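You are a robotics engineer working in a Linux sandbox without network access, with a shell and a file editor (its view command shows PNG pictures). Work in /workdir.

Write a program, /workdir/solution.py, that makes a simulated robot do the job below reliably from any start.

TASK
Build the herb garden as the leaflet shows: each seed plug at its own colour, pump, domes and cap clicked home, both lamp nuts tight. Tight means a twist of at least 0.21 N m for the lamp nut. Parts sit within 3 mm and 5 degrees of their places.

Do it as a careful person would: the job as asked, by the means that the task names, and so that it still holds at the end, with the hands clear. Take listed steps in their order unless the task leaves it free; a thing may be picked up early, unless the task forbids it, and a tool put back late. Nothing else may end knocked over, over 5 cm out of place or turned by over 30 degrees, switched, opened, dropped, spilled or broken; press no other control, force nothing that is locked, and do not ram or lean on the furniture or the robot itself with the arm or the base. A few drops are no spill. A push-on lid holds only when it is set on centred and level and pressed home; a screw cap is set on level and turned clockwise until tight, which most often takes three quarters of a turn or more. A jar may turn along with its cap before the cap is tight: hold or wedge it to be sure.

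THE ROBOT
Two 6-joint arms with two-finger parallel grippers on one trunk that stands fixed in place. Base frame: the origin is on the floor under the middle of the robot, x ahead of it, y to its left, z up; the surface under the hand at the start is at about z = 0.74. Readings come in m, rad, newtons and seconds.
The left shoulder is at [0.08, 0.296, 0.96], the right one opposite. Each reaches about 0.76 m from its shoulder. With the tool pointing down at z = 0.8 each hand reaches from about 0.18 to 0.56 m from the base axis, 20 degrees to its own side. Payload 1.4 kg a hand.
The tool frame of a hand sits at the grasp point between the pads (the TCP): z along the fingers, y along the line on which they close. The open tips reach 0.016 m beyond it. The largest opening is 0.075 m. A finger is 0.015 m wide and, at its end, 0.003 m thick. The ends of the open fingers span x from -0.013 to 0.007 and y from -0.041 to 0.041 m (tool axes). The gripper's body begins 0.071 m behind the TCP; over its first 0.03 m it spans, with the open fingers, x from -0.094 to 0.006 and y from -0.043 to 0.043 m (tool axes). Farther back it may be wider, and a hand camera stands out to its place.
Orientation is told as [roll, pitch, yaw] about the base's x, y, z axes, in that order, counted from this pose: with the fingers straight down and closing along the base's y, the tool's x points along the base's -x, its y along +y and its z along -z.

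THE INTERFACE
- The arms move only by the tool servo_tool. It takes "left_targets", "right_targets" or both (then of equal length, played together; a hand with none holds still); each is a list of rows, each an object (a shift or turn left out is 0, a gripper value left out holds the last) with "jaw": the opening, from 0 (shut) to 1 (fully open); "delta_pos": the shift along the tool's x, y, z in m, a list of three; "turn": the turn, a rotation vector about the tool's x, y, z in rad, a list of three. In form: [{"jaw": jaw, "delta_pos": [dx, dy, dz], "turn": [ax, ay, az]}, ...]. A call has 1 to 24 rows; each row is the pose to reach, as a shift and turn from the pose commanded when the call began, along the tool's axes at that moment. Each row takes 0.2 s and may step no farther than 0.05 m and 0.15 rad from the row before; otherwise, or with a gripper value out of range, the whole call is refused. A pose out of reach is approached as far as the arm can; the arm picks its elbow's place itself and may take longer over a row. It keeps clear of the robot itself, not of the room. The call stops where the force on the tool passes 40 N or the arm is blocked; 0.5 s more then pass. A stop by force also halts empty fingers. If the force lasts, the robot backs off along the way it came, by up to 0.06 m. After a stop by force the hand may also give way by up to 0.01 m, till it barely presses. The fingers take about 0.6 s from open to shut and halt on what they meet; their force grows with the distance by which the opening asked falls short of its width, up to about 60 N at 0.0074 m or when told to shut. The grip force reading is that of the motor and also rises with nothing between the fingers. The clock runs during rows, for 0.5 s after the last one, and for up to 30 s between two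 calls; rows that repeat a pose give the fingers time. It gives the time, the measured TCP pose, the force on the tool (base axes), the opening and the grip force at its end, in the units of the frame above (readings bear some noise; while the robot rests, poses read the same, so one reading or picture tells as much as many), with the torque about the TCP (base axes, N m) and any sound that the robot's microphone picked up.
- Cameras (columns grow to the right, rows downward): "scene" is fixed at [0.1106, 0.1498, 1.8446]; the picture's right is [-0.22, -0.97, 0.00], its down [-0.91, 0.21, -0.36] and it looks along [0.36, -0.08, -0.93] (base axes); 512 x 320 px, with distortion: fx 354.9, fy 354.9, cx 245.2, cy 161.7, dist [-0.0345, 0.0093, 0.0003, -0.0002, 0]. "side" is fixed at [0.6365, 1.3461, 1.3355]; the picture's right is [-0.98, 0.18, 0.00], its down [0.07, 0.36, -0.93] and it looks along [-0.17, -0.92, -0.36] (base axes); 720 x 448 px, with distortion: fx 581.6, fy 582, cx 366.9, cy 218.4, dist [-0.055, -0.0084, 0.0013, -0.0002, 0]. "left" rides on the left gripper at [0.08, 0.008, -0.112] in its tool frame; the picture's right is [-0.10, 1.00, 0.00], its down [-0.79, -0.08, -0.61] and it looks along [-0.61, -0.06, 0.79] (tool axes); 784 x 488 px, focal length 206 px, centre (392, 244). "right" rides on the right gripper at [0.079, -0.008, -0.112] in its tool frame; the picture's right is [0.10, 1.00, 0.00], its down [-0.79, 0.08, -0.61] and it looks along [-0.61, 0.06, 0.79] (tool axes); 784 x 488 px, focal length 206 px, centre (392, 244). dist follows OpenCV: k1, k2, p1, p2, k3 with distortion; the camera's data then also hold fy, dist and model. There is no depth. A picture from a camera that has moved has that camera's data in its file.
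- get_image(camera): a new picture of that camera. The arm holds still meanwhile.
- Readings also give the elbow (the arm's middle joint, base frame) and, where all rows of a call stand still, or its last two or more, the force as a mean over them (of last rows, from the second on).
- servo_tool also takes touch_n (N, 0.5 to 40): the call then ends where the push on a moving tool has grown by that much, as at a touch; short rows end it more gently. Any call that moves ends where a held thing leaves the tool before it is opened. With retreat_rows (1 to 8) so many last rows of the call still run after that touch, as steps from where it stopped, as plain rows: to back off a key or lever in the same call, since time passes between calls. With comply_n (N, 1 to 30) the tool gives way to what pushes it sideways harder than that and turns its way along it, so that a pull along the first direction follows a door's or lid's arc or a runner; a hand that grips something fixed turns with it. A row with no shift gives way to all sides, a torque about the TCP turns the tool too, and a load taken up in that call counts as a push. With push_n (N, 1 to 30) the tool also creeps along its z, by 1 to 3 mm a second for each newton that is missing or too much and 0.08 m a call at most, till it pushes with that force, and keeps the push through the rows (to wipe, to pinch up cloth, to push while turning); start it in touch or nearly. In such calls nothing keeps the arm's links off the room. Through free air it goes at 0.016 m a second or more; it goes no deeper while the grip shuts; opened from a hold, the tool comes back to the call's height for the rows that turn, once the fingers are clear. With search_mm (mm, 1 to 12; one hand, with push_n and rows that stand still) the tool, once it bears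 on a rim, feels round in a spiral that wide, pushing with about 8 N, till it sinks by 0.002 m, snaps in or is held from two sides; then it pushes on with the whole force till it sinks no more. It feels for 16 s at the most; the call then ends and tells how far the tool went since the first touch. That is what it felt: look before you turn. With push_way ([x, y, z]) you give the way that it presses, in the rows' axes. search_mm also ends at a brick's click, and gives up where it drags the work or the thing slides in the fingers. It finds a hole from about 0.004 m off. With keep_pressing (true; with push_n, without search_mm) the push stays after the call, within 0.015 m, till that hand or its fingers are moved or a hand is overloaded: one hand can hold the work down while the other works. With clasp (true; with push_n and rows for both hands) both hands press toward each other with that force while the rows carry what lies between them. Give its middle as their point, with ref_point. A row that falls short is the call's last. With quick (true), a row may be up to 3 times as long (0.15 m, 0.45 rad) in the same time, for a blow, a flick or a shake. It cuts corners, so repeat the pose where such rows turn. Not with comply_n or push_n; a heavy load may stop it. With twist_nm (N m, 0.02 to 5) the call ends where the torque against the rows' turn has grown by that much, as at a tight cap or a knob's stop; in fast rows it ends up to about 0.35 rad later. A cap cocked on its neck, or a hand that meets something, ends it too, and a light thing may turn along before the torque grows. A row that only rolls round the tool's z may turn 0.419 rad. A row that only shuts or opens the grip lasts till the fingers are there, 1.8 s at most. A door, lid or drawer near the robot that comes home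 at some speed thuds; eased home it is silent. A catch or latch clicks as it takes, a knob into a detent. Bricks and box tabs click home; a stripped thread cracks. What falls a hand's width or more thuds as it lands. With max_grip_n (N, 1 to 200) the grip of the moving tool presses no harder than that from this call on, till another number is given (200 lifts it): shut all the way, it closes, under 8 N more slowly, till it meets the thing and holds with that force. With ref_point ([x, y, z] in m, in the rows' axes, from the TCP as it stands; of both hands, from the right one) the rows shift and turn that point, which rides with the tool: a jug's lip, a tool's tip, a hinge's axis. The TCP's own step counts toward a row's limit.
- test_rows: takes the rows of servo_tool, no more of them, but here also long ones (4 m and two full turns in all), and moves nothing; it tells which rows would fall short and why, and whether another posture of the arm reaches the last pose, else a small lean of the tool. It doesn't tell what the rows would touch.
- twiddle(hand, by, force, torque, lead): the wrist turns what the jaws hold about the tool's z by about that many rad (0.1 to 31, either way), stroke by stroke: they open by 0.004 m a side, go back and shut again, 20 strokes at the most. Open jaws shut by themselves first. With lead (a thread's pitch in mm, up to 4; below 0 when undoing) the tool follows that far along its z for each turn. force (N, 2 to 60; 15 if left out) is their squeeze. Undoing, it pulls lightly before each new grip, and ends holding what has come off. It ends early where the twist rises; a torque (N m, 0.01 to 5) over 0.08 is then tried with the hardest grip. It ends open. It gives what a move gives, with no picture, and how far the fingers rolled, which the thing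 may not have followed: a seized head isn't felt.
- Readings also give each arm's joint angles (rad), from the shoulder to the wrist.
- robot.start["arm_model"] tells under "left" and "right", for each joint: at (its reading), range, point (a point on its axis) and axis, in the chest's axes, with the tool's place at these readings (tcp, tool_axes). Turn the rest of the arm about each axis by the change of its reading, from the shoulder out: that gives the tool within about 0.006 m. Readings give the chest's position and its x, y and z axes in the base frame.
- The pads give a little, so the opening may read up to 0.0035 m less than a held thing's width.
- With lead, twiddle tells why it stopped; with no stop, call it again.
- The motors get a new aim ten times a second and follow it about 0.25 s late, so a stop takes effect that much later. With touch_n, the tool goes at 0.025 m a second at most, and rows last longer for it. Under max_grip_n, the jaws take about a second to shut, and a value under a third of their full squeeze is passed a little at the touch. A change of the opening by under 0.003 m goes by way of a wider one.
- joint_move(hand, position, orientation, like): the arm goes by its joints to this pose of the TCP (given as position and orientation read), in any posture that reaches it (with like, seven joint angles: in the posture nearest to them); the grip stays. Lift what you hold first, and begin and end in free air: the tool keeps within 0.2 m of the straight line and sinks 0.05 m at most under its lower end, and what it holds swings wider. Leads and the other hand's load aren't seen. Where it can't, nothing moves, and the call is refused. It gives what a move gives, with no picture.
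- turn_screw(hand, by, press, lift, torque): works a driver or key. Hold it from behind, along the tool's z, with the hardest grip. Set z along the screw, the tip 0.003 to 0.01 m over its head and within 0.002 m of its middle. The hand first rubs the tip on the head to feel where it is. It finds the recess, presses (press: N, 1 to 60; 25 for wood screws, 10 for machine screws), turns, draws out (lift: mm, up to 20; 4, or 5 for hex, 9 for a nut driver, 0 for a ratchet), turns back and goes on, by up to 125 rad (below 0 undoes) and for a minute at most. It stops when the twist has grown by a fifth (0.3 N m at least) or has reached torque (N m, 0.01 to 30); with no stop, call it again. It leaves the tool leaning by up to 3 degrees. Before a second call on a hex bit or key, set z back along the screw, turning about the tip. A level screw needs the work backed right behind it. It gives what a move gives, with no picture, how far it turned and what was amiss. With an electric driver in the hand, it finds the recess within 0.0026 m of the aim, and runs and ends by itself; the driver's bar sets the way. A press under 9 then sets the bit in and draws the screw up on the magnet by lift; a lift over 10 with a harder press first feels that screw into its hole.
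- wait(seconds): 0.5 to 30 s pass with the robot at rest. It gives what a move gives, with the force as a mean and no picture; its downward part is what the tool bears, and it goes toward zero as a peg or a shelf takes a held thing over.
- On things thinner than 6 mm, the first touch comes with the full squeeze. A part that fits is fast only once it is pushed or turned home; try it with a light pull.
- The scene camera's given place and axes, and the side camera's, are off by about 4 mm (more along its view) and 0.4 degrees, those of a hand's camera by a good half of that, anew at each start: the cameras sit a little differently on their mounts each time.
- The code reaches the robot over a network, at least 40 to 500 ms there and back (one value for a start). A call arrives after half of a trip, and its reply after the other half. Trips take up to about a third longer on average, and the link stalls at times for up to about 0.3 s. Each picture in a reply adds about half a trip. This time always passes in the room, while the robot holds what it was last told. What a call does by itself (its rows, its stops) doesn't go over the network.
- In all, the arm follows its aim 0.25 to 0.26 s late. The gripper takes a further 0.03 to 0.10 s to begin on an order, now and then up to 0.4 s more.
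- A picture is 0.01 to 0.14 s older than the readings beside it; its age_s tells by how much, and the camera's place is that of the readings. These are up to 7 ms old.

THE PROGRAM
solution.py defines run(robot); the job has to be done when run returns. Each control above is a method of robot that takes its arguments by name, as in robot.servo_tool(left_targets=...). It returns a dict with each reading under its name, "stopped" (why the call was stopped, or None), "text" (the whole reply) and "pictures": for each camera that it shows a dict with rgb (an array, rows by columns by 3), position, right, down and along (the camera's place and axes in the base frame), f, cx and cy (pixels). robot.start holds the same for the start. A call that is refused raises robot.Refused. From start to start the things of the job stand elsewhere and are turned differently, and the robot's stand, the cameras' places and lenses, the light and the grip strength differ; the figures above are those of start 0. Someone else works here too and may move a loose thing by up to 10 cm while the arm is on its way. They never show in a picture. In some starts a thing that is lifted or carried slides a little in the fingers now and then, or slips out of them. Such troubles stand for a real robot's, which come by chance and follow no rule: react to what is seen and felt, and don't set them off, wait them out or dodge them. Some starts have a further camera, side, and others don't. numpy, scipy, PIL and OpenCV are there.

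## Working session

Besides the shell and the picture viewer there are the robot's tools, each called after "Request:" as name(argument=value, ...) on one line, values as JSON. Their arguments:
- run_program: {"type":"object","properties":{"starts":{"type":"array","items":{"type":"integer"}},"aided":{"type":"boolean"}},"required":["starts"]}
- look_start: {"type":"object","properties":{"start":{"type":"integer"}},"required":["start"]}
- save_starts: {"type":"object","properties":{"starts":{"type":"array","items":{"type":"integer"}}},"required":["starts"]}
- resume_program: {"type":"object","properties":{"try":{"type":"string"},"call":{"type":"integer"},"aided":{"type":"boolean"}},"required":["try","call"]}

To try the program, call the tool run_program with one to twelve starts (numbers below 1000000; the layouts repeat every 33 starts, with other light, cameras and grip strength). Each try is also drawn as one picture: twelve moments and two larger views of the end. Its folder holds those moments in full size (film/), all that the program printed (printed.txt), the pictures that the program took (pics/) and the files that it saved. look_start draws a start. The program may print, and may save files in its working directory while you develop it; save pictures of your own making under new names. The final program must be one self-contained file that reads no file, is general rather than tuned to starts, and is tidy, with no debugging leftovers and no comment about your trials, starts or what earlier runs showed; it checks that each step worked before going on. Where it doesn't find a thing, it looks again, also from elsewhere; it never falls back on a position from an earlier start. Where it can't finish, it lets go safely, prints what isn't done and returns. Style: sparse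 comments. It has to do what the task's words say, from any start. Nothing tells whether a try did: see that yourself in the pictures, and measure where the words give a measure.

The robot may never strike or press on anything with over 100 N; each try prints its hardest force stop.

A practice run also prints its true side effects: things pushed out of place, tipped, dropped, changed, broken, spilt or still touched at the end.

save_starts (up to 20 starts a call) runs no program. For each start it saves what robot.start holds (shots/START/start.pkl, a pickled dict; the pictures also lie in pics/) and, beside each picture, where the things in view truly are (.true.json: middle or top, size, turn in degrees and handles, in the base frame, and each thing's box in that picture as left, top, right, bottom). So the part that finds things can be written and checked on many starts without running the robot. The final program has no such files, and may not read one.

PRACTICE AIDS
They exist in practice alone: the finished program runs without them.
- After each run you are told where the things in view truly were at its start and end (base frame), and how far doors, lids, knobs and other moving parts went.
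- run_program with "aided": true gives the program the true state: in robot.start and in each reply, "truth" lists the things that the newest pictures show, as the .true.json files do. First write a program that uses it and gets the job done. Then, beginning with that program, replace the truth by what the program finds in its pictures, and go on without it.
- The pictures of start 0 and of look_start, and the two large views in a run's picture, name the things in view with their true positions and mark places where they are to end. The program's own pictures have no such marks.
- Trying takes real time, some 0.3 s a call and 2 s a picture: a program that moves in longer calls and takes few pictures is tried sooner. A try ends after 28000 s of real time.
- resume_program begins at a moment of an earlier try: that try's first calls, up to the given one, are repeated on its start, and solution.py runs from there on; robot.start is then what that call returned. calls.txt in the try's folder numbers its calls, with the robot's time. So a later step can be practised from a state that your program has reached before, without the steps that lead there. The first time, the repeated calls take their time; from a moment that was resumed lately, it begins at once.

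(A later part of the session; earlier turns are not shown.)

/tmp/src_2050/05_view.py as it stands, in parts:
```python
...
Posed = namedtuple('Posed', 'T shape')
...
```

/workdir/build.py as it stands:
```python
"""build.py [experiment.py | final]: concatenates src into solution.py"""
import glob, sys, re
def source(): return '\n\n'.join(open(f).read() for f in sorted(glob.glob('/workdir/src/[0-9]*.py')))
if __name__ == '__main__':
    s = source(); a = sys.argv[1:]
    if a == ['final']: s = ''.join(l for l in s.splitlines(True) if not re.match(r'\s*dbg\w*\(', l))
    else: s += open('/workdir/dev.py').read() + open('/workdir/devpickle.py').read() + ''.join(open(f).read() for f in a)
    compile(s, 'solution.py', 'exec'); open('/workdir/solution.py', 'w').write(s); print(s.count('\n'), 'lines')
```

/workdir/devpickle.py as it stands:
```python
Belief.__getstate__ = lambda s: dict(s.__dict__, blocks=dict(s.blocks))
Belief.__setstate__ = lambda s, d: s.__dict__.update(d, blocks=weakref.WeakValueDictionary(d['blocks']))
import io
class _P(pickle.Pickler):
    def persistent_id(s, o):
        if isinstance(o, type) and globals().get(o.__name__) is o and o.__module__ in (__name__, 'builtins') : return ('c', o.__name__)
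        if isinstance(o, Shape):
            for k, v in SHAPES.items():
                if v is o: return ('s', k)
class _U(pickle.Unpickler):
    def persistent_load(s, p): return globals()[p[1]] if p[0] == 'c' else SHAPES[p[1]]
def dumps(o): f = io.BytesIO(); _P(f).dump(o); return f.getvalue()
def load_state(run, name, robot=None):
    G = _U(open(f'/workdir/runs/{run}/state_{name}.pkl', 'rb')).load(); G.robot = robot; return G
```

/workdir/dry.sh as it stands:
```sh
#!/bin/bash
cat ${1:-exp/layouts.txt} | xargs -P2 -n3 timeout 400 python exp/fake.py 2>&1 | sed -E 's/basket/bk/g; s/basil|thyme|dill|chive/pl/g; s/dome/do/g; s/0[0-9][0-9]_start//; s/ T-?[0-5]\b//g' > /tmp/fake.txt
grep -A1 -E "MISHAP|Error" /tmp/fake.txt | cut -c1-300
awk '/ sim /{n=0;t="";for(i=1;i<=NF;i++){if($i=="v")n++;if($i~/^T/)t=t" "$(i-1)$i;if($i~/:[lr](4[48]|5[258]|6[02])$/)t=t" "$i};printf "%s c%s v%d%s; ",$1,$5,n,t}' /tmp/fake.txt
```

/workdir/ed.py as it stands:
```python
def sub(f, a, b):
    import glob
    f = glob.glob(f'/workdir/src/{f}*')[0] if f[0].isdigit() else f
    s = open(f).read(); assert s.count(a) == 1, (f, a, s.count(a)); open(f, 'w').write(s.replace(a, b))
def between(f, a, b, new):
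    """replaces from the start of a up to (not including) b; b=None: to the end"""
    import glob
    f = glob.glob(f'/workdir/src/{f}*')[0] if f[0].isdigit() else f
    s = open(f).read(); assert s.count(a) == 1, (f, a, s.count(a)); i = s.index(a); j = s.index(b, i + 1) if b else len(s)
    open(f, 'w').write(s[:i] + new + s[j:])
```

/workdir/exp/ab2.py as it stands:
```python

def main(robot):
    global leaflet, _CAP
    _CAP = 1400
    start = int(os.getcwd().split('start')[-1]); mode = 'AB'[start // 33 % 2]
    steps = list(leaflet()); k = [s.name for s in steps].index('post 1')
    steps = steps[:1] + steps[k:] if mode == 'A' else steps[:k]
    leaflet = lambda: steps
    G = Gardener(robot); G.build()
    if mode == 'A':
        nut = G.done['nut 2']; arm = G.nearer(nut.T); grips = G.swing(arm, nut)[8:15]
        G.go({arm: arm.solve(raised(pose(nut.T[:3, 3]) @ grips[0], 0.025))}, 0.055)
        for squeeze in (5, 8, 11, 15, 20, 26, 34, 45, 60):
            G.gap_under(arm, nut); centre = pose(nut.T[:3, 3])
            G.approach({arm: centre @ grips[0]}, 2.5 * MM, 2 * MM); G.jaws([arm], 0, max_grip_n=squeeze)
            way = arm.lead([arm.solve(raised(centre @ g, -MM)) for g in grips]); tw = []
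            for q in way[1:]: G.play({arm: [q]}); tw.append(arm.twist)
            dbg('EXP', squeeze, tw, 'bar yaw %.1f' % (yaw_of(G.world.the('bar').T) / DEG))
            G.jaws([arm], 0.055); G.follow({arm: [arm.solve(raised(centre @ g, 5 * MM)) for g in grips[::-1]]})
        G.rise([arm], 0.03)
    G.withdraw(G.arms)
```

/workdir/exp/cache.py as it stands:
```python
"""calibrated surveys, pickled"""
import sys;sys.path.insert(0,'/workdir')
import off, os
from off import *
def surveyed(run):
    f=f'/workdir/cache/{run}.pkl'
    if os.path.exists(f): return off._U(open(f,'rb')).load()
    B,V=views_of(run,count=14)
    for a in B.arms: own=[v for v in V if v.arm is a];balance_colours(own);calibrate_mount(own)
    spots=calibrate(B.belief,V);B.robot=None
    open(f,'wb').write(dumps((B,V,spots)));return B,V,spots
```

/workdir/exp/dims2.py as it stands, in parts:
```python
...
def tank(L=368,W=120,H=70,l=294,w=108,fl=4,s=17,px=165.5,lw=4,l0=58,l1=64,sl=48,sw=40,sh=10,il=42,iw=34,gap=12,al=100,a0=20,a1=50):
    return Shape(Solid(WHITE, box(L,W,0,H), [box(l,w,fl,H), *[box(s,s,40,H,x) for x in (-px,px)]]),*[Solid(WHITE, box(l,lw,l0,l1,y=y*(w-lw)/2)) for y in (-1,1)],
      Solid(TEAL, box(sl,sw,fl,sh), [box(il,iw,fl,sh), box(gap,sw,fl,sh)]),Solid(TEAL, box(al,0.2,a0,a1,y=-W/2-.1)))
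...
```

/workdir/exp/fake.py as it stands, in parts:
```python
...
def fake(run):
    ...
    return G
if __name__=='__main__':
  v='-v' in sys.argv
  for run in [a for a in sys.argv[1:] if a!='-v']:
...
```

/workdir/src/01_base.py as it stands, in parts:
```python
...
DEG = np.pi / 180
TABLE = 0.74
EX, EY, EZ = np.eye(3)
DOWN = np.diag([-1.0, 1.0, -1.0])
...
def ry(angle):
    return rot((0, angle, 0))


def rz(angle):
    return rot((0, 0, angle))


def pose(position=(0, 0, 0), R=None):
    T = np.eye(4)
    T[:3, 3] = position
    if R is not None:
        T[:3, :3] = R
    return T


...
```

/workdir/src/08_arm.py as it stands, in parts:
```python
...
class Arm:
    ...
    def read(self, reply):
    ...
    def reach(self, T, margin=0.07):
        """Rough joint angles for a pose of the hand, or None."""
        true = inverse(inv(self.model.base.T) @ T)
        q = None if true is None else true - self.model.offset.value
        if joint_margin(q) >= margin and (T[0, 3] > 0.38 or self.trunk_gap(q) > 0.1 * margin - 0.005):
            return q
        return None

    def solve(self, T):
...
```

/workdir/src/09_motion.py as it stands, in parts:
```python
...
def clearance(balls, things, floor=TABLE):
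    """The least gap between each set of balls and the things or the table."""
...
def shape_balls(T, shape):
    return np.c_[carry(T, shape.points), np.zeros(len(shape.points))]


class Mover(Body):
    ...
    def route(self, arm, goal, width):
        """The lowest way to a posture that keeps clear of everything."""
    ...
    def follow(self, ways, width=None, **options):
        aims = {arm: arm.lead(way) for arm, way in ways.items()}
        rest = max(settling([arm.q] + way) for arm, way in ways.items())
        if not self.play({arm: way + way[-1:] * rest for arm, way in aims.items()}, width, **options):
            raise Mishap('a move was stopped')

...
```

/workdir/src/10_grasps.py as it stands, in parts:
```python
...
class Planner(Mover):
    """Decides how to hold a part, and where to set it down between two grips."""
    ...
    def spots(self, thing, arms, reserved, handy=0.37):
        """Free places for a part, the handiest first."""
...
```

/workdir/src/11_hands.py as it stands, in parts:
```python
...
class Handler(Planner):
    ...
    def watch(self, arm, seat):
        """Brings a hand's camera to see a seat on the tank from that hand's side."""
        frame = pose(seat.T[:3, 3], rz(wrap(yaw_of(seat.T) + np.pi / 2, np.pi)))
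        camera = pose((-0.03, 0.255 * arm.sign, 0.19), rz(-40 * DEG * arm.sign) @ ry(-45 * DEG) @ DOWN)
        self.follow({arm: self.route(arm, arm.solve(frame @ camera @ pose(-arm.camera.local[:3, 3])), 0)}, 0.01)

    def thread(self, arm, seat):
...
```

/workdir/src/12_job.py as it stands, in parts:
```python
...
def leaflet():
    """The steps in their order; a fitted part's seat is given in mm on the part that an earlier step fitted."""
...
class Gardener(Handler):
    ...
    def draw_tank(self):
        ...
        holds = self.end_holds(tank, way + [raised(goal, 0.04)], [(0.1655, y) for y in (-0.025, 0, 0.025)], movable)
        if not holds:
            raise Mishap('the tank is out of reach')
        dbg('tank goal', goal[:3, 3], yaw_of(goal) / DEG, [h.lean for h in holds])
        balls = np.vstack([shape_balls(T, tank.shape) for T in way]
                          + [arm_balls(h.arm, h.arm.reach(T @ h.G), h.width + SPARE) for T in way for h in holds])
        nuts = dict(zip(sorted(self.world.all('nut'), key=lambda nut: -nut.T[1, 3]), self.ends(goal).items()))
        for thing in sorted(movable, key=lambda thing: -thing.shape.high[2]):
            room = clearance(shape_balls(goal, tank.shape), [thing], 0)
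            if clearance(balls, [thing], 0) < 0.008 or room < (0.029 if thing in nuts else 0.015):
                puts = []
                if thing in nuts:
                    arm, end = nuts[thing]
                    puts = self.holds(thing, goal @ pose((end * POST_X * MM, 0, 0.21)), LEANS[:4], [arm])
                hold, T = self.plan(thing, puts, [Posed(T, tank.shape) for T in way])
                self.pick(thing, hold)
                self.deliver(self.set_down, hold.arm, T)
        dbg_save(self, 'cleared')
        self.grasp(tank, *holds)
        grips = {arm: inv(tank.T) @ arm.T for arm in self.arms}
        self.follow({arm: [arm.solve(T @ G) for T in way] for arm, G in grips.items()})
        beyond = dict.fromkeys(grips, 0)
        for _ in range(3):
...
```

View /workdir/v/b.png

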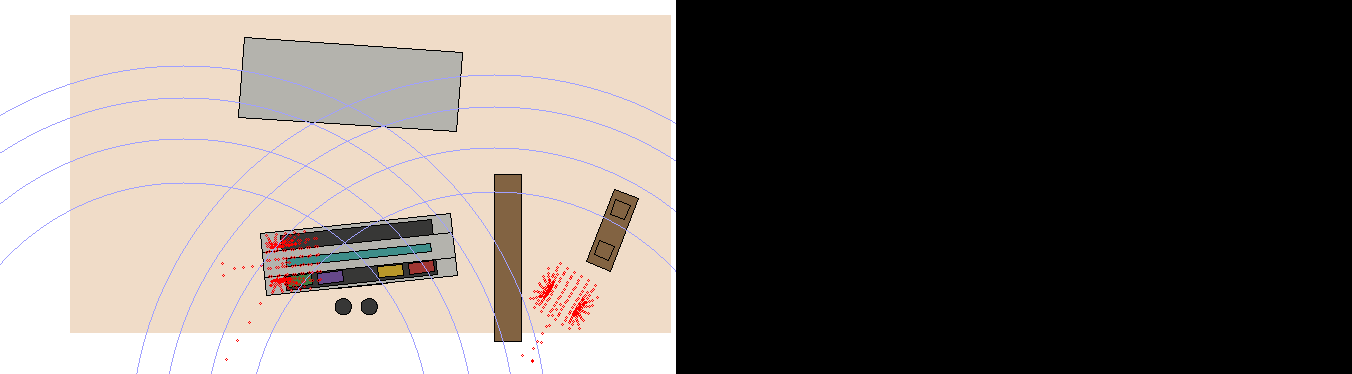

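```bash
cd /workdir && python - <<'E'
from ed import *
sub('12',"""            room = clearance(shape_balls(goal, tank.shape), [thing], 0)
            if clearance(balls, [thing], 0) < 0.008 or room < (0.029 if thing in nuts else 0.015):
""","""            kept = [goal] + [pose(-0.06 * EX) @ goal] * (thing in nuts)
            room = min(clearance(shape_balls(T, tank.shape), [thing], 0) for T in kept)
            if clearance(balls, [thing], 0) < 0.008 or room < (0.029 if thing in nuts else 0.015):
""")
sub('12',"[Posed(T, tank.shape) for T in way])","[Posed(T, tank.shape) for T in way + kept])")
sub('11',"""        camera = pose((-0.03, 0.255 * arm.sign, 0.19), rz(-40 * DEG * arm.sign) @ ry(-45 * DEG) @ DOWN)
        self.follow({arm: self.route(arm, arm.solve(frame @ camera @ pose(-arm.camera.local[:3, 3])), 0)}, 0.01)
""","""        for back in np.arange(0.03, 0.2, 0.02):
            camera = pose((-back, 0.255 * arm.sign, 0.19), rz((50 * back - 42) * DEG * arm.sign) @ ry(-45 * DEG) @ DOWN)
            T = frame @ camera @ pose(-arm.camera.local[:3, 3])
            if arm.reach(T, 0.02) is not None:
                break
        self.follow({arm: self.route(arm, arm.solve(T), 0)}, 0.01)
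""")
E
python build.py; timeout 300 python exp/fake.py 024_start111 024_start114 & rm cache/w012_start10.pkl; timeout 300 python exp/fake.py 012_start10; wait
```

```text
2533 lines
012_start10 sim 954 cpu 19 [ 0.47 -0.  ] [10, 10] basil:r10 v pump:l20 v cap:r10 v nut:l10 v nut:r10 v pump:l20 deck:l20 basket:l10 basket:l57 basket:l30 basket:l40 basil:r40 thyme:r30 dill:r57 chive:r10 dome:r10 v dome:l10 dome:r10 v dome:l10 dome:r10 T-6 dome:r30 v dome:r10 cap:l20 post:r57 v post:l20 post:r20 [-10, 50] T1 T-0 nut:l20 nut:r20 s20 s20 s21 s21
024_start111 sim 896 cpu 15 [ 0.41 -0.04] [10, 10] basil:r10 v pump:r10 v cap:l10 v nut:r10 v nut:l10 v pump:r10 deck:l10 T-2 basket:l10 basket:l10 basket:l30 basket:l30 basil:l10 thyme:r10 dill:r30 chive:r10 dome:r20 dome:r10 dome:r10 dome:r40 v dome:r10 cap:l10 T-2 post:r10 T-0 v post:l10 post:r20 [10, -10] nut:l10 nut:r10 T-7 s25 s25 s21 s21
024_start114 sim 949 cpu 19 [0.49 0.1 ] [10, 30] basil:r10 v thyme:r30 v cap:l10 v nut:l20 v T-1 nut:r20 v pump:l10 deck:l10 basket:l50 basket:l10 basket:l20 basket:l20 basil:l50 thyme:r50 dill:r57 chive:r20 T-4 dome:r50 v dome:l10 dome:r10 v dome:l10 dome:r10 T-3 v dome:l10 dome:r20 cap:l10 T-2 post:r10 T-0 v post:l40 post:r30 [-10, 20] T-0 nut:l20 nut:r30 s20 s20 s17 s17
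```

```bash
cd /workdir && python - <<'E'
s=open('exp/ab2.py').read()
s=s.replace("steps = steps[:1] + steps[k:] if mode == 'A' else steps[:k]","steps = steps[:3] + steps[k:] if mode == 'A' else steps[:k]\n    if mode == 'A':\n        spots = Planner.spots\n        Planner.spots = lambda s, t, *a: (p for p in spots(s, t, *a) if t.kind == 'deck' or p[2] < TABLE + 0.01)")
open('exp/ab2.py','w').write(s)
s=open('exp/fake.py').read()
s=s.replace("if __name__=='__main__':\n","""if os.environ.get('MODE')=='A':
    _st=list(leaflet());_k=[s.name for s in _st].index('post 1');off.leaflet=lambda:_st[:3]+_st[_k:]
    _sp=Planner.spots;Planner.spots=lambda s,t,*a:(p for p in _sp(s,t,*a) if t.kind=='deck' or p[2]<TABLE+0.01)
if __name__=='__main__':
""")
open('exp/fake.py','w').write(s)
E
cat exp/layouts.txt | tr '\n' ' '; head -12 exp/layouts.txt > /tmp/l.txt; MODE=A ./dry.sh /tmp/l.txt; cat dev.py
```

```text
012_start10 012_start4 013_start0 013_start1 013_start21 013_start3 013_start8 022_start35 022_start71 022_start72 024_start106 024_start108 024_start110 024_start111 024_start112 024_start113 024_start114 024_start115 024_start116 024_start117 024_start118 024_start119 025_start121 025_start122 025_start123 025_start124 025_start125 025_start126 025_start127 025_start128 025_start129 025_start130 025_start131 026_start178 1 c10 v7; 21 c8 v5; 3 c10 v7; 10 c12 v6 vT-6 T-6T-9; 4 c8 v5; 0 c9 v6; 72 c8 v6; 106 c6 v6; 108 c8 v6; 8 c7 v6; 35 c9 v6; 71 c9 v5 deck:l10T-6 10]T-7; 

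# ---- development harness
import pickle, time, sys, traceback
np.set_printoptions(precision=3, suppress=True, linewidth=170)
class Recorder:
    def __init__(s, robot):
        s._r = robot; s.start = robot.start; s.Refused = robot.Refused; s._f = open('log.pkl', 'wb'); s.n = 0; s.t = 0
        s._put('start', {}, robot.start)
    def _put(s, name, kw, r):
        r = dict(r); r['pictures'] = {k: {a: b for a, b in v.items() if a != 'rgb'} for k, v in (r.get('pictures') or {}).items()}
        s.t = r.get('time_s', s.t)
        pickle.dump((name, kw, r), s._f); s._f.flush()
    def __getattr__(s, name):
        f = getattr(s._r, name)
        def call(**kw):
            if s.t > _CAP: raise RuntimeError('sim time cap')
            r = f(**kw); s.n += 1; s._put(name, kw, r); return r
        return call
_REC = None
_CAP = 2400
_DBG = None
def dbg(*a):
    global _DBG
    if _DBG is None: _DBG = open('dbg.txt', 'w')
    print('[%d %.0fs]' % (_REC.n, _REC.t) if _REC else '', *a, file=_DBG, flush=True)
def dbg2(*a): pass
def dbg_reply(r):
    extra = [l for l in r['text'].splitlines() if not l.startswith(('time_s', 'left_', 'right_', 'chest', 'left joints', 'right joints', 'stops so far'))]
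    if extra: dbg('    >>', ' | '.join(extra)[:300])
def dbg_route(slack, n):
    if slack < 0 or n > 25: dbg("tight route", slack, n)
def dbg_trim(arm, step): pass
def dbg_view(G, view, things, matches, marks):
    dbg('    look', view.arm.side[0], *['%s %.2f/%d/%d' % (t.kind.upper() if t in things else t.kind[:4], m.support, m.amount, m.surprise) for t, m in zip(marks + list(things), matches)])
    pickle.dump((_REC.n, view.arm.side, view.T, view.posture.T, view.arm.width, view.arm.balance, [(t.kind, t.T, t in things) for t in G.world.things]), _VIEWS); _VIEWS.flush()
def dbg_tour(G, views): dbg('TOUR missing', [k for k in KINDS if G.world.missing(k)])
def dbg_save(G, name):
    robot, G.robot = G.robot, None
    open(f'state_{name}.pkl', 'wb').write(dumps(G)); G.robot = robot; dbg('SAVED', name)
_run = globals().get('run')
def run(robot):
    global _REC, _VIEWS
    _VIEWS = open('views.pkl', 'wb')
    _REC = Recorder(robot)
    try: (globals().get('main') or _run)(_REC)
    except Exception: dbg(traceback.format_exc()); print(traceback.format_exc()[-150:])
    dbg('cpu', time.process_time())
```

```bash
cd /workdir && python build.py exp/ab2.py
```

```text
2557 lines
```

Request:
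run_program(starts=[198,199,200,201,202,204,206,207,236,239,244,252])

```text
start 198: the program ran to its end; ended at 316 s after 185 calls; force stops 0; side effects: none; picture: runs/027_start198/film.png
truly, at the start (base frame, m): garden tank middle [0.56, 0.069, 0.775], turned -77.0 degrees; pod deck middle [0.441, 0.367, 0.751], turned 3.0 degrees; pod basket middle [0.605, 0.493, 0.764], turned 143.0 degrees; basil seed plug middle [0.423, -0.075, 0.77], turned 12.0 degrees; pod basket middle [0.477, 0.553, 0.764], turned 85.0 degrees; thyme seed plug middle [0.496, -0.166, 0.776], turned -90.0 degrees; pod basket middle [0.729, 0.317, 0.764], turned -17.0 degrees; dill seed plug middle [0.664, -0.163, 0.751], turned 77.0 degrees; pod basket middle [0.349, 0.539, 0.764], turned 40.0 degrees; chive seed plug middle [0.376, -0.166, 0.776], turned -90.0 degrees; lamp bar middle [0.316, 0.064, 0.748], turned -94.0 degrees; lamp post middle [0.571, -0.321, 0.835], turned -117.0 degrees; lamp post middle [0.646, -0.359, 0.835], turned -117.0 degrees; water pump middle [0.391, 0.247, 0.758], turned 167.0 degrees; pod dome middle [0.324, -0.245, 0.758], turned 64.0 degrees; pod dome middle [0.408, -0.262, 0.758], turned -93.0 degrees
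truly, at the end (base frame, m): garden tank middle [0.56, 0.069, 0.775], turned -77.0 degrees; pod deck middle [0.441, 0.367, 0.751], turned 3.0 degrees; pod basket middle [0.605, 0.493, 0.764], turned 143.0 degrees; basil seed plug middle [0.423, -0.075, 0.77], turned 12.0 degrees; pod basket middle [0.477, 0.553, 0.764], turned 85.0 degrees; thyme seed plug middle [0.496, -0.166, 0.776], turned -90.0 degrees; pod basket middle [0.729, 0.317, 0.764], turned -17.0 degrees; dill seed plug middle [0.664, -0.163, 0.751], turned 77.0 degrees; pod basket middle [0.349, 0.539, 0.764], turned 40.0 degrees; chive seed plug middle [0.376, -0.166, 0.776], turned -90.0 degrees; lamp bar middle [0.316, 0.064, 0.748], turned -94.0 degrees; lamp post middle [0.571, -0.321, 0.835], turned -117.0 degrees; lamp post middle [0.646, -0.359, 0.835], turned -117.0 degrees; water pump middle [0.391, 0.247, 0.758], turned 167.0 degrees; pod dome middle [0.324, -0.245, 0.758], turned 64.0 degrees; pod dome middle [0.408, -0.262, 0.758], turned -93.0 degrees
py", line 1843, in grasp
    raise Mishap(f'the fingers did not close on the {thing.kind}')
<run_path>.Mishap: the fingers did not close on the basil

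start 199: the program ran to its end; ended at 337 s after 197 calls; force stops 0; side effects: none; picture: runs/027_start199/film.png
truly, at the start (base frame, m): garden tank middle [0.589, -0.003, 0.775], turned 98.0 degrees; pod deck middle [0.425, 0.261, 0.751], turned -1.0 degrees; pod basket middle [0.473, 0.514, 0.764], turned 170.0 degrees; basil seed plug middle [0.355, -0.067, 0.77], turned 102.0 degrees; pod basket middle [0.279, 0.4, 0.764], turned -152.0 degrees; thyme seed plug middle [0.506, -0.195, 0.751], turned 163.0 degrees; pod basket middle [0.672, 0.353, 0.764], turned -165.0 degrees; dill seed plug middle [0.538, -0.317, 0.77], turned -33.0 degrees; pod basket middle [0.454, 0.408, 0.764], turned 160.0 degrees; chive seed plug middle [0.343, -0.316, 0.77], turned 158.0 degrees; lamp bar middle [0.288, -0.035, 0.748], turned -89.0 degrees; lamp post middle [0.524, -0.485, 0.835], turned -82.0 degrees; lamp post middle [0.607, -0.473, 0.835], turned -82.0 degrees; water pump middle [0.369, 0.062, 0.758], turned 62.0 degrees; pod dome middle [0.365, -0.418, 0.758], turned 91.0 degrees; pod dome middle [0.449, -0.353, 0.758], turned -58.0 degrees
truly, at the end (base frame, m): garden tank middle [0.589, -0.003, 0.775], turned 98.0 degrees; pod deck middle [0.425, 0.261, 0.751], turned -1.0 degrees; pod basket middle [0.473, 0.514, 0.764], turned 170.0 degrees; basil seed plug middle [0.355, -0.067, 0.77], turned 102.0 degrees; pod basket middle [0.279, 0.4, 0.764], turned -152.0 degrees; thyme seed plug middle [0.423, -0.499, 0.751], turned 163.0 degrees; pod basket middle [0.672, 0.353, 0.764], turned -165.0 degrees; dill seed plug middle [0.538, -0.317, 0.77], turned -33.0 degrees; pod basket middle [0.454, 0.408, 0.764], turned 160.0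 degrees; chive seed plug middle [0.343, -0.316, 0.77], turned 158.0 degrees; lamp bar middle [0.288, -0.035, 0.748], turned -89.0 degrees; lamp post middle [0.524, -0.485, 0.835], turned -82.0 degrees; lamp post middle [0.607, -0.473, 0.835], turned -82.0 degrees; water pump middle [0.369, 0.062, 0.758], turned 62.0 degrees; pod dome middle [0.365, -0.418, 0.758], turned 91.0 degrees; pod dome middle [0.449, -0.353, 0.758], turned -58.0 degrees
py", line 1843, in grasp
    raise Mishap(f'the fingers did not close on the {thing.kind}')
<run_path>.Mishap: the fingers did not close on the basil

start 200: the program ran to its end; ended at 303 s after 185 calls; force stops 0; side effects: none; picture: runs/027_start200/film.png
truly, at the start (base frame, m): garden tank middle [0.51, -0.02, 0.775], turned -90.0 degrees; pod deck middle [0.501, 0.261, 0.751], turned 5.0 degrees; pod basket middle [0.321, 0.374, 0.764], turned 76.0 degrees; basil seed plug middle [0.42, -0.275, 0.776], turned -90.0 degrees; pod basket middle [0.771, 0.351, 0.764], turned 36.0 degrees; thyme seed plug middle [0.464, -0.23, 0.77], turned 1.0 degrees; pod basket middle [0.64, 0.123, 0.764], turned -5.0 degrees; dill seed plug middle [0.658, -0.25, 0.77], turned 82.0 degrees; pod basket middle [0.431, 0.443, 0.764], turned -135.0 degrees; chive seed plug middle [0.365, -0.187, 0.77], turned 3.0 degrees; lamp bar middle [0.294, 0.002, 0.748], turned -89.0 degrees; lamp post middle [0.55, -0.481, 0.835], turned -84.0 degrees; lamp post middle [0.633, -0.471, 0.835], turned -84.0 degrees; water pump middle [0.388, 0.08, 0.758], turned -62.0 degrees; pod dome middle [0.356, -0.43, 0.758], turned 86.0 degrees; pod dome middle [0.396, -0.349, 0.758], turned -71.0 degrees
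truly, at the end (base frame, m): garden tank middle [0.51, -0.02, 0.775], turned -90.0 degrees; pod deck middle [0.501, 0.261, 0.751], turned 5.0 degrees; pod basket middle [0.321, 0.374, 0.764], turned 76.0 degrees; basil seed plug middle [0.42, -0.275, 0.776], turned -90.0 degrees; pod basket middle [0.771, 0.351, 0.764], turned 36.0 degrees; thyme seed plug middle [0.464, -0.23, 0.77], turned 1.0 degrees; pod basket middle [0.64, 0.123, 0.764], turned -5.0 degrees; dill seed plug middle [0.658, -0.25, 0.77], turned 82.0 degrees; pod basket middle [0.431, 0.443, 0.764], turned -135.0 degrees; chive seed plug middle [0.365, -0.187, 0.77], turned 3.0 degrees; lamp bar middle [0.294, 0.002, 0.748], turned -89.0 degrees; lamp post middle [0.55, -0.481, 0.835], turned -84.0 degrees; lamp post middle [0.633, -0.471, 0.835], turned -84.0 degrees; water pump middle [0.388, 0.08, 0.758], turned -62.0 degrees; pod dome middle [0.356, -0.43, 0.758], turned 86.0 degrees; pod dome middle [0.396, -0.349, 0.758], turned -71.0 degrees
py", line 1843, in grasp
    raise Mishap(f'the fingers did not close on the {thing.kind}')
<run_path>.Mishap: the fingers did not close on the chive

start 201: the program ran to its end; ended at 359 s after 185 calls; force stops 0; side effects: none; picture: runs/027_start201/film.png
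truly, at the start (base frame, m): garden tank middle [0.576, 0.036, 0.775], turned -100.0 degrees; pod deck middle [0.499, 0.31, 0.751], turned -6.0 degrees; pod basket middle [0.721, 0.387, 0.764], turned 2.0 degrees; basil seed plug middle [0.359, -0.122, 0.77], turned 130.0 degrees; pod basket middle [0.381, 0.46, 0.764], turned 33.0 degrees; thyme seed plug middle [0.414, -0.136, 0.77], turned 68.0 degrees; pod basket middle [0.412, 0.529, 0.764], turned 11.0 degrees; dill seed plug middle [0.647, -0.217, 0.751], turned -104.0 degrees; pod basket middle [0.559, 0.473, 0.764], turned -166.0 degrees; chive seed plug middle [0.36, -0.225, 0.776], turned -90.0 degrees; lamp bar middle [0.295, 0.016, 0.748], turned -90.0 degrees; lamp post middle [0.458, -0.396, 0.835], turned -107.0 degrees; lamp post middle [0.538, -0.421, 0.835], turned -107.0 degrees; water pump middle [0.404, 0.189, 0.758], turned 23.0 degrees; pod dome middle [0.327, -0.336, 0.758], turned -11.0 degrees; pod dome middle [0.421, -0.303, 0.758], turned -83.0 degrees
truly, at the end (base frame, m): garden tank middle [0.576, 0.036, 0.775], turned -100.0 degrees; pod deck middle [0.499, 0.31, 0.751], turned -6.0 degrees; pod basket middle [0.721, 0.387, 0.764], turned 2.0 degrees; basil seed plug middle [0.359, -0.122, 0.77], turned 130.0 degrees; pod basket middle [0.381, 0.46, 0.764], turned 33.0 degrees; thyme seed plug middle [0.414, -0.136, 0.77], turned 68.0 degrees; pod basket middle [0.412, 0.529, 0.764], turned 11.0 degrees; dill seed plug middle [0.647, -0.217, 0.751], turned -104.0 degrees; pod basket middle [0.559, 0.473, 0.764], turned -166.0 degrees; chive seed plug middle [0.36, -0.225, 0.776], turned -90.0 degrees; lamp bar middle [0.295, 0.016, 0.748], turned -90.0 degrees; lamp post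 middle [0.458, -0.396, 0.835], turned -107.0 degrees; lamp post middle [0.538, -0.421, 0.835], turned -107.0 degrees; water pump middle [0.404, 0.189, 0.758], turned 23.0 degrees; pod dome middle [0.327, -0.336, 0.758], turned -11.0 degrees; pod dome middle [0.421, -0.303, 0.758], turned -83.0 degrees
py", line 1843, in grasp
    raise Mishap(f'the fingers did not close on the {thing.kind}')
<run_path>.Mishap: the fingers did not close on the basil

start 202: the program ran to its end; ended at 896 s after 547 calls; force stops 2, the hardest at 40 N; side effects: none; picture: runs/027_start202/film.png
truly, at the start (base frame, m): garden tank middle [0.55, -0.076, 0.775], turned -97.0 degrees; pod deck middle [0.453, 0.197, 0.751], turned -177.0 degrees; pod basket middle [0.297, 0.434, 0.764], turned 41.0 degrees; basil seed plug middle [0.402, -0.341, 0.776], turned -89.0 degrees; pod basket middle [0.432, 0.299, 0.764], turned 73.0 degrees; thyme seed plug middle [0.462, -0.34, 0.776], turned -89.0 degrees; pod basket middle [0.435, 0.41, 0.764], turned 28.0 degrees; dill seed plug middle [0.671, -0.337, 0.77], turned 117.0 degrees; pod basket middle [0.751, 0.292, 0.764], turned -14.0 degrees; chive seed plug middle [0.342, -0.342, 0.776], turned -89.0 degrees; lamp bar middle [0.305, -0.095, 0.748], turned -90.0 degrees; lamp post middle [0.491, -0.514, 0.835], turned -84.0 degrees; lamp post middle [0.575, -0.504, 0.835], turned -84.0 degrees; water pump middle [0.403, 0.016, 0.758], turned -96.0 degrees; pod dome middle [0.339, -0.557, 0.758], turned 165.0 degrees; pod dome middle [0.409, -0.408, 0.758], turned -90.0 degrees
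truly, at the end (base frame, m): garden tank middle [0.436, -0.055, 0.775], turned -84.0 degrees; pod deck middle [0.435, -0.054, 0.813], turned -84.0 degrees; pod basket middle [0.297, 0.434, 0.764], turned 41.0 degrees; basil seed plug middle [0.402, -0.341, 0.776], turned -89.0 degrees; pod basket middle [0.432, 0.299, 0.764], turned 73.0 degrees; thyme seed plug middle [0.462, -0.34, 0.776], turned -89.0 degrees; pod basket middle [0.435, 0.41, 0.764], turned 28.0 degrees; dill seed plug middle [0.671, -0.337, 0.77], turned 117.0 degrees; pod basket middle [0.751, 0.292, 0.764], turned -14.0 degrees; chive seed plug middle [0.342, -0.342, 0.776], turned -89.0 degrees; lamp bar middle [0.435, -0.055, 0.938], turned -85.0 degrees; lamp post middle [0.42, 0.111, 0.867], turned 6.0 degrees; lamp post middle [0.452, -0.22, 0.867], turned -85.0 degrees; water pump middle [0.436, -0.055, 0.766], turned -85.0 degrees; pod dome middle [0.339, -0.557, 0.758], turned 165.0 degrees; pod dome middle [0.409, -0.408, 0.758], turned -90.0 degrees
n.py", line 1843, in grasp
    raise Mishap(f'the fingers did not close on the {thing.kind}')
<run_path>.Mishap: the fingers did not close on the nut

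start 204: the program ran to its end; ended at 297 s after 182 calls; force stops 0; side effects: none; picture: runs/027_start204/film.png
truly, at the start (base frame, m): garden tank middle [0.553, -0.023, 0.775], turned -89.0 degrees; pod deck middle [0.468, 0.262, 0.751], turned 2.0 degrees; pod basket middle [0.359, 0.44, 0.764], turned 8.0 degrees; basil seed plug middle [0.426, -0.168, 0.77], turned 76.0 degrees; pod basket middle [0.308, 0.361, 0.764], turned 81.0 degrees; thyme seed plug middle [0.644, -0.241, 0.77], turned -35.0 degrees; pod basket middle [0.45, 0.458, 0.764], turned -138.0 degrees; dill seed plug middle [0.589, -0.254, 0.776], turned 117.0 degrees; pod basket middle [0.528, 0.439, 0.764], turned 142.0 degrees; chive seed plug middle [0.354, -0.342, 0.77], turned 162.0 degrees; lamp bar middle [0.291, 0.0, 0.748], turned -87.0 degrees; lamp post middle [0.508, -0.493, 0.835], turned -61.0 degrees; lamp post middle [0.582, -0.451, 0.835], turned -61.0 degrees; water pump middle [0.452, 0.055, 0.758], turned 91.0 degrees; pod dome middle [0.301, -0.403, 0.758], turned 34.0 degrees; pod dome middle [0.426, -0.352, 0.758], turned -101.0 degrees
truly, at the end (base frame, m): garden tank middle [0.553, -0.023, 0.775], turned -89.0 degrees; pod deck middle [0.468, 0.262, 0.751], turned 2.0 degrees; pod basket middle [0.359, 0.44, 0.764], turned 8.0 degrees; basil seed plug middle [0.426, -0.168, 0.77], turned 76.0 degrees; pod basket middle [0.308, 0.361, 0.764], turned 81.0 degrees; thyme seed plug middle [0.644, -0.241, 0.77], turned -35.0 degrees; pod basket middle [0.45, 0.458, 0.764], turned -138.0 degrees; dill seed plug middle [0.589, -0.254, 0.776], turned 117.0 degrees; pod basket middle [0.528, 0.439, 0.764], turned 142.0 degrees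; chive seed plug middle [0.354, -0.342, 0.77], turned 162.0 degrees; lamp bar middle [0.291, 0.0, 0.748], turned -87.0 degrees; lamp post middle [0.508, -0.493, 0.835], turned -61.0 degrees; lamp post middle [0.582, -0.451, 0.835], turned -61.0 degrees; water pump middle [0.452, 0.055, 0.758], turned 91.0 degrees; pod dome middle [0.301, -0.403, 0.758], turned 34.0 degrees; pod dome middle [0.426, -0.352, 0.758], turned -101.0 degrees
py", line 1843, in grasp
    raise Mishap(f'the fingers did not close on the {thing.kind}')
<run_path>.Mishap: the fingers did not close on the basil

start 206: the program ran to its end; ended at 314 s after 182 calls; force stops 0; side effects: none; picture: runs/027_start206/film.png
truly, at the start (base frame, m): garden tank middle [0.534, 0.012, 0.775], turned -100.0 degrees; pod deck middle [0.381, 0.295, 0.751], turned -2.0 degrees; pod basket middle [0.278, 0.5, 0.764], turned -110.0 degrees; basil seed plug middle [0.375, -0.138, 0.77], turned 160.0 degrees; pod basket middle [0.471, 0.407, 0.764], turned 71.0 degrees; thyme seed plug middle [0.437, -0.224, 0.776], turned -90.0 degrees; pod basket middle [0.406, 0.428, 0.764], turned -82.0 degrees; dill seed plug middle [0.547, -0.247, 0.776], turned -60.0 degrees; pod basket middle [0.388, 0.498, 0.764], turned 50.0 degrees; chive seed plug middle [0.259, -0.281, 0.751], turned 0.0 degrees; lamp bar middle [0.241, 0.01, 0.748], turned -91.0 degrees; lamp post middle [0.352, -0.425, 0.835], turned -67.0 degrees; lamp post middle [0.43, -0.392, 0.835], turned -67.0 degrees; water pump middle [0.325, 0.158, 0.758], turned 43.0 degrees; pod dome middle [0.263, -0.331, 0.758], turned -112.0 degrees; pod dome middle [0.333, -0.306, 0.758], turned -100.0 degrees
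truly, at the end (base frame, m): garden tank middle [0.534, 0.012, 0.775], turned -100.0 degrees; pod deck middle [0.381, 0.295, 0.751], turned -2.0 degrees; pod basket middle [0.278, 0.5, 0.764], turned -110.0 degrees; basil seed plug middle [0.375, -0.138, 0.77], turned 160.0 degrees; pod basket middle [0.471, 0.407, 0.764], turned 71.0 degrees; thyme seed plug middle [0.437, -0.224, 0.776], turned -90.0 degrees; pod basket middle [0.406, 0.428, 0.764], turned -82.0 degrees; dill seed plug middle [0.547, -0.247, 0.776], turned -60.0 degrees; pod basket middle [0.388, 0.498, 0.764], turned 50.0 degrees; chive seed plug middle [0.259, -0.281, 0.751], turned 0.0 degrees; lamp bar middle [0.241, 0.01, 0.748], turned -91.0 degrees; lamp post middle [0.352, -0.425, 0.835], turned -67.0 degrees; lamp post middle [0.43, -0.392, 0.835], turned -67.0 degrees; water pump middle [0.325, 0.158, 0.758], turned 43.0 degrees; pod dome middle [0.263, -0.331, 0.758], turned -112.0 degrees; pod dome middle [0.333, -0.306, 0.758], turned -100.0 degrees
py", line 1843, in grasp
    raise Mishap(f'the fingers did not close on the {thing.kind}')
<run_path>.Mishap: the fingers did not close on the basil

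start 207: the program ran to its end; ended at 335 s after 190 calls; force stops 0; side effects: none; picture: runs/027_start207/film.png
truly, at the start (base frame, m): garden tank middle [0.526, 0.053, 0.775], turned -93.0 degrees; pod deck middle [0.385, 0.377, 0.751], turned 3.0 degrees; pod basket middle [0.268, 0.511, 0.764], turned -148.0 degrees; basil seed plug middle [0.417, -0.037, 0.77], turned 118.0 degrees; pod basket middle [0.71, 0.368, 0.764], turned -144.0 degrees; thyme seed plug middle [0.43, -0.175, 0.776], turned -90.0 degrees; pod basket middle [0.458, 0.602, 0.764], turned -93.0 degrees; dill seed plug middle [0.547, -0.172, 0.776], turned -14.0 degrees; pod basket middle [0.415, 0.498, 0.764], turned 14.0 degrees; chive seed plug middle [0.31, -0.175, 0.776], turned -90.0 degrees; lamp bar middle [0.253, 0.059, 0.748], turned -83.0 degrees; lamp post middle [0.411, -0.354, 0.835], turned -97.0 degrees; lamp post middle [0.494, -0.364, 0.835], turned -97.0 degrees; water pump middle [0.365, 0.237, 0.758], turned 22.0 degrees; pod dome middle [0.252, -0.281, 0.758], turned 120.0 degrees; pod dome middle [0.33, -0.334, 0.758], turned -98.0 degrees
truly, at the end (base frame, m): garden tank middle [0.526, 0.053, 0.775], turned -93.0 degrees; pod deck middle [0.385, 0.377, 0.751], turned 3.0 degrees; pod basket middle [0.268, 0.511, 0.764], turned -148.0 degrees; basil seed plug middle [0.417, -0.037, 0.77], turned 118.0 degrees; pod basket middle [0.71, 0.368, 0.764], turned -144.0 degrees; thyme seed plug middle [0.43, -0.175, 0.776], turned -90.0 degrees; pod basket middle [0.458, 0.602, 0.764], turned -93.0 degrees; dill seed plug middle [0.547, -0.172, 0.776], turned -14.0 degrees; pod basket middle [0.415, 0.498, 0.764], turned 14.0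 degrees; chive seed plug middle [0.31, -0.175, 0.776], turned -90.0 degrees; lamp bar middle [0.253, 0.059, 0.748], turned -83.0 degrees; lamp post middle [0.411, -0.354, 0.835], turned -97.0 degrees; lamp post middle [0.494, -0.364, 0.835], turned -97.0 degrees; water pump middle [0.365, 0.237, 0.758], turned 22.0 degrees; pod dome middle [0.252, -0.281, 0.758], turned 120.0 degrees; pod dome middle [0.33, -0.334, 0.758], turned -98.0 degrees
py", line 1843, in grasp
    raise Mishap(f'the fingers did not close on the {thing.kind}')
<run_path>.Mishap: the fingers did not close on the basil

start 236: the program ran to its end; ended at 638 s after 382 calls; force stops 0; side effects: none; picture: runs/027_start236/film.png
truly, at the start (base frame, m): garden tank middle [0.534, -0.011, 0.775], turned 98.0 degrees; pod deck middle [0.431, 0.26, 0.751], turned -5.0 degrees; pod basket middle [0.292, 0.38, 0.764], turned -65.0 degrees; basil seed plug middle [0.42, -0.275, 0.776], turned -90.0 degrees; pod basket middle [0.392, 0.436, 0.764], turned -78.0 degrees; thyme seed plug middle [0.546, -0.233, 0.77], turned -112.0 degrees; pod basket middle [0.32, 0.483, 0.764], turned -137.0 degrees; dill seed plug middle [0.704, -0.296, 0.77], turned 82.0 degrees; pod basket middle [0.615, 0.455, 0.764], turned -48.0 degrees; chive seed plug middle [0.36, -0.275, 0.776], turned -90.0 degrees; lamp bar middle [0.295, -0.022, 0.748], turned -93.0 degrees; lamp post middle [0.397, -0.472, 0.835], turned -107.0 degrees; lamp post middle [0.478, -0.496, 0.835], turned -107.0 degrees; water pump middle [0.377, 0.149, 0.758], turned -106.0 degrees; pod dome middle [0.322, -0.352, 0.758], turned -97.0 degrees; pod dome middle [0.389, -0.35, 0.758], turned -160.0 degrees
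truly, at the end (base frame, m): garden tank middle [0.417, 0.009, 0.775], turned 87.0 degrees; pod deck middle [0.417, 0.009, 0.813], turned 87.0 degrees; pod basket middle [0.292, 0.38, 0.764], turned -65.0 degrees; basil seed plug middle [0.42, -0.275, 0.776], turned -90.0 degrees; pod basket middle [0.392, 0.436, 0.764], turned -78.0 degrees; thyme seed plug middle [0.546, -0.233, 0.77], turned -112.0 degrees; pod basket middle [0.32, 0.483, 0.764], turned -137.0 degrees; dill seed plug middle [0.704, -0.296, 0.77], turned 82.0 degrees; pod basket middle [0.615, 0.455, 0.764], turned -48.0 degrees; chive seed plug middle [0.36, -0.275, 0.776], turned -90.0 degrees; lamp bar middle [0.295, -0.022, 0.748], turned -93.0 degrees; lamp post middle [0.397, -0.472, 0.835], turned -107.0 degrees; lamp post middle [0.478, -0.496, 0.835], turned -107.0 degrees; water pump middle [0.417, 0.009, 0.766], turned -93.0 degrees; pod dome middle [0.322, -0.352, 0.758], turned -97.0 degrees; pod dome middle [0.389, -0.35, 0.758], turned -160.0 degrees
y", line 1843, in grasp
    raise Mishap(f'the fingers did not close on the {thing.kind}')
<run_path>.Mishap: the fingers did not close on the basket

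start 239: the program ran to its end; ended at 326 s after 185 calls; force stops 0; side effects: none; picture: runs/027_start239/film.png
truly, at the start (base frame, m): garden tank middle [0.534, 0.012, 0.775], turned -100.0 degrees; pod deck middle [0.381, 0.295, 0.751], turned -2.0 degrees; pod basket middle [0.279, 0.5, 0.764], turned -110.0 degrees; basil seed plug middle [0.375, -0.138, 0.77], turned 160.0 degrees; pod basket middle [0.471, 0.407, 0.764], turned 71.0 degrees; thyme seed plug middle [0.437, -0.224, 0.776], turned -90.0 degrees; pod basket middle [0.406, 0.428, 0.764], turned -82.0 degrees; dill seed plug middle [0.547, -0.247, 0.776], turned -60.0 degrees; pod basket middle [0.389, 0.497, 0.764], turned 50.0 degrees; chive seed plug middle [0.259, -0.281, 0.751], turned 0.0 degrees; lamp bar middle [0.241, 0.01, 0.748], turned -91.0 degrees; lamp post middle [0.352, -0.425, 0.835], turned -67.0 degrees; lamp post middle [0.43, -0.393, 0.835], turned -67.0 degrees; water pump middle [0.325, 0.158, 0.758], turned 43.0 degrees; pod dome middle [0.262, -0.332, 0.758], turned -112.0 degrees; pod dome middle [0.332, -0.306, 0.758], turned -100.0 degrees
truly, at the end (base frame, m): garden tank middle [0.534, 0.012, 0.775], turned -100.0 degrees; pod deck middle [0.381, 0.295, 0.751], turned -2.0 degrees; pod basket middle [0.279, 0.5, 0.764], turned -110.0 degrees; basil seed plug middle [0.375, -0.138, 0.77], turned 160.0 degrees; pod basket middle [0.471, 0.407, 0.764], turned 71.0 degrees; thyme seed plug middle [0.437, -0.224, 0.776], turned -90.0 degrees; pod basket middle [0.406, 0.428, 0.764], turned -82.0 degrees; dill seed plug middle [0.547, -0.247, 0.776], turned -60.0 degrees; pod basket middle [0.389, 0.497, 0.764], turned 50.0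 degrees; chive seed plug middle [0.259, -0.281, 0.751], turned 0.0 degrees; lamp bar middle [0.241, 0.01, 0.748], turned -91.0 degrees; lamp post middle [0.352, -0.425, 0.835], turned -67.0 degrees; lamp post middle [0.43, -0.393, 0.835], turned -67.0 degrees; water pump middle [0.325, 0.158, 0.758], turned 43.0 degrees; pod dome middle [0.262, -0.332, 0.758], turned -112.0 degrees; pod dome middle [0.332, -0.306, 0.758], turned -100.0 degrees
py", line 1843, in grasp
    raise Mishap(f'the fingers did not close on the {thing.kind}')
<run_path>.Mishap: the fingers did not close on the basil

start 244: the program ran to its end; ended at 434 s after 194 calls; force stops 0; side effects: none; picture: runs/027_start244/film.png
truly, at the start (base frame, m): garden tank middle [0.543, -0.027, 0.775], turned -87.0 degrees; pod deck middle [0.398, 0.247, 0.751], turned 6.0 degrees; pod basket middle [0.509, 0.377, 0.764], turned 5.0 degrees; basil seed plug middle [0.365, -0.147, 0.77], turned -100.0 degrees; pod basket middle [0.438, 0.512, 0.764], turned -123.0 degrees; thyme seed plug middle [0.48, -0.275, 0.776], turned -90.0 degrees; pod basket middle [0.688, 0.423, 0.764], turned -125.0 degrees; dill seed plug middle [0.596, -0.232, 0.771], turned -155.0 degrees; pod basket middle [0.425, 0.414, 0.764], turned -126.0 degrees; chive seed plug middle [0.36, -0.275, 0.776], turned -90.0 degrees; lamp bar middle [0.303, -0.039, 0.748], turned -91.0 degrees; lamp post middle [0.389, -0.483, 0.835], turned -86.0 degrees; lamp post middle [0.473, -0.477, 0.835], turned -86.0 degrees; water pump middle [0.409, 0.078, 0.758], turned 95.0 degrees; pod dome middle [0.305, -0.446, 0.758], turned 105.0 degrees; pod dome middle [0.402, -0.348, 0.758], turned -164.0 degrees
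truly, at the end (base frame, m): garden tank middle [0.543, -0.027, 0.775], turned -87.0 degrees; pod deck middle [0.398, 0.247, 0.751], turned 6.0 degrees; pod basket middle [0.509, 0.377, 0.764], turned 5.0 degrees; basil seed plug middle [0.365, -0.147, 0.77], turned -100.0 degrees; pod basket middle [0.438, 0.512, 0.764], turned -123.0 degrees; thyme seed plug middle [0.48, -0.275, 0.776], turned -90.0 degrees; pod basket middle [0.688, 0.423, 0.764], turned -125.0 degrees; dill seed plug middle [0.596, -0.232, 0.771], turned -155.0 degrees; pod basket middle [0.425, 0.414, 0.764], turned -126.0 degrees; chive seed plug middle [0.36, -0.275, 0.776], turned -90.0 degrees; lamp bar middle [0.303, -0.039, 0.748], turned -91.0 degrees; lamp post middle [0.389, -0.483, 0.835], turned -86.0 degrees; lamp post middle [0.473, -0.477, 0.835], turned -86.0 degrees; water pump middle [0.409, 0.078, 0.758], turned 95.0 degrees; pod dome middle [0.305, -0.446, 0.758], turned 105.0 degrees; pod dome middle [0.402, -0.348, 0.758], turned -164.0 degrees
py", line 1843, in grasp
    raise Mishap(f'the fingers did not close on the {thing.kind}')
<run_path>.Mishap: the fingers did not close on the basil

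start 252: the program ran to its end; ended at 813 s after 473 calls; force stops 0; side effects: none; picture: runs/027_start252/film.png
truly, at the start (base frame, m): garden tank middle [0.538, -0.018, 0.775], turned -100.0 degrees; pod deck middle [0.436, 0.263, 0.751], turned 0.0 degrees; pod basket middle [0.293, 0.404, 0.764], turned -65.0 degrees; basil seed plug middle [0.304, -0.333, 0.77], turned 102.0 degrees; pod basket middle [0.568, 0.461, 0.764], turned 97.0 degrees; thyme seed plug middle [0.633, -0.319, 0.77], turned 98.0 degrees; pod basket middle [0.45, 0.432, 0.764], turned 58.0 degrees; dill seed plug middle [0.6, -0.207, 0.752], turned -145.0 degrees; pod basket middle [0.638, 0.274, 0.764], turned 111.0 degrees; chive seed plug middle [0.315, -0.283, 0.776], turned 32.0 degrees; lamp bar middle [0.315, -0.028, 0.748], turned -90.0 degrees; lamp post middle [0.415, -0.484, 0.835], turned -82.0 degrees; lamp post middle [0.499, -0.472, 0.835], turned -82.0 degrees; water pump middle [0.405, 0.168, 0.758], turned -113.0 degrees; pod dome middle [0.314, -0.46, 0.758], turned -158.0 degrees; pod dome middle [0.364, -0.392, 0.758], turned -52.0 degrees
truly, at the end (base frame, m): garden tank middle [0.431, 0.002, 0.775], turned -89.0 degrees; pod deck middle [0.43, 0.003, 0.813], turned -89.0 degrees; pod basket middle [0.293, 0.404, 0.764], turned -65.0 degrees; basil seed plug middle [0.304, -0.333, 0.77], turned 102.0 degrees; pod basket middle [0.572, 0.467, 0.764], turned 80.0 degrees; thyme seed plug middle [0.633, -0.319, 0.77], turned 98.0 degrees; pod basket middle [0.45, 0.432, 0.764], turned 58.0 degrees; dill seed plug middle [0.6, -0.207, 0.752], turned -145.0 degrees; pod basket middle [0.638, 0.276, 0.764], turned 111.0 degrees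; chive seed plug middle [0.315, -0.283, 0.776], turned 32.0 degrees; lamp bar middle [0.315, -0.028, 0.748], turned -90.0 degrees; lamp post middle [0.415, -0.484, 0.835], turned -82.0 degrees; lamp post middle [0.499, -0.472, 0.835], turned -82.0 degrees; water pump middle [0.431, 0.002, 0.766], turned -89.0 degrees; pod dome middle [0.314, -0.46, 0.758], turned -158.0 degrees; pod dome middle [0.364, -0.392, 0.758], turned -52.0 degrees
y", line 1843, in grasp
    raise Mishap(f'the fingers did not close on the {thing.kind}')
<run_path>.Mishap: the fingers did not close on the basket
```

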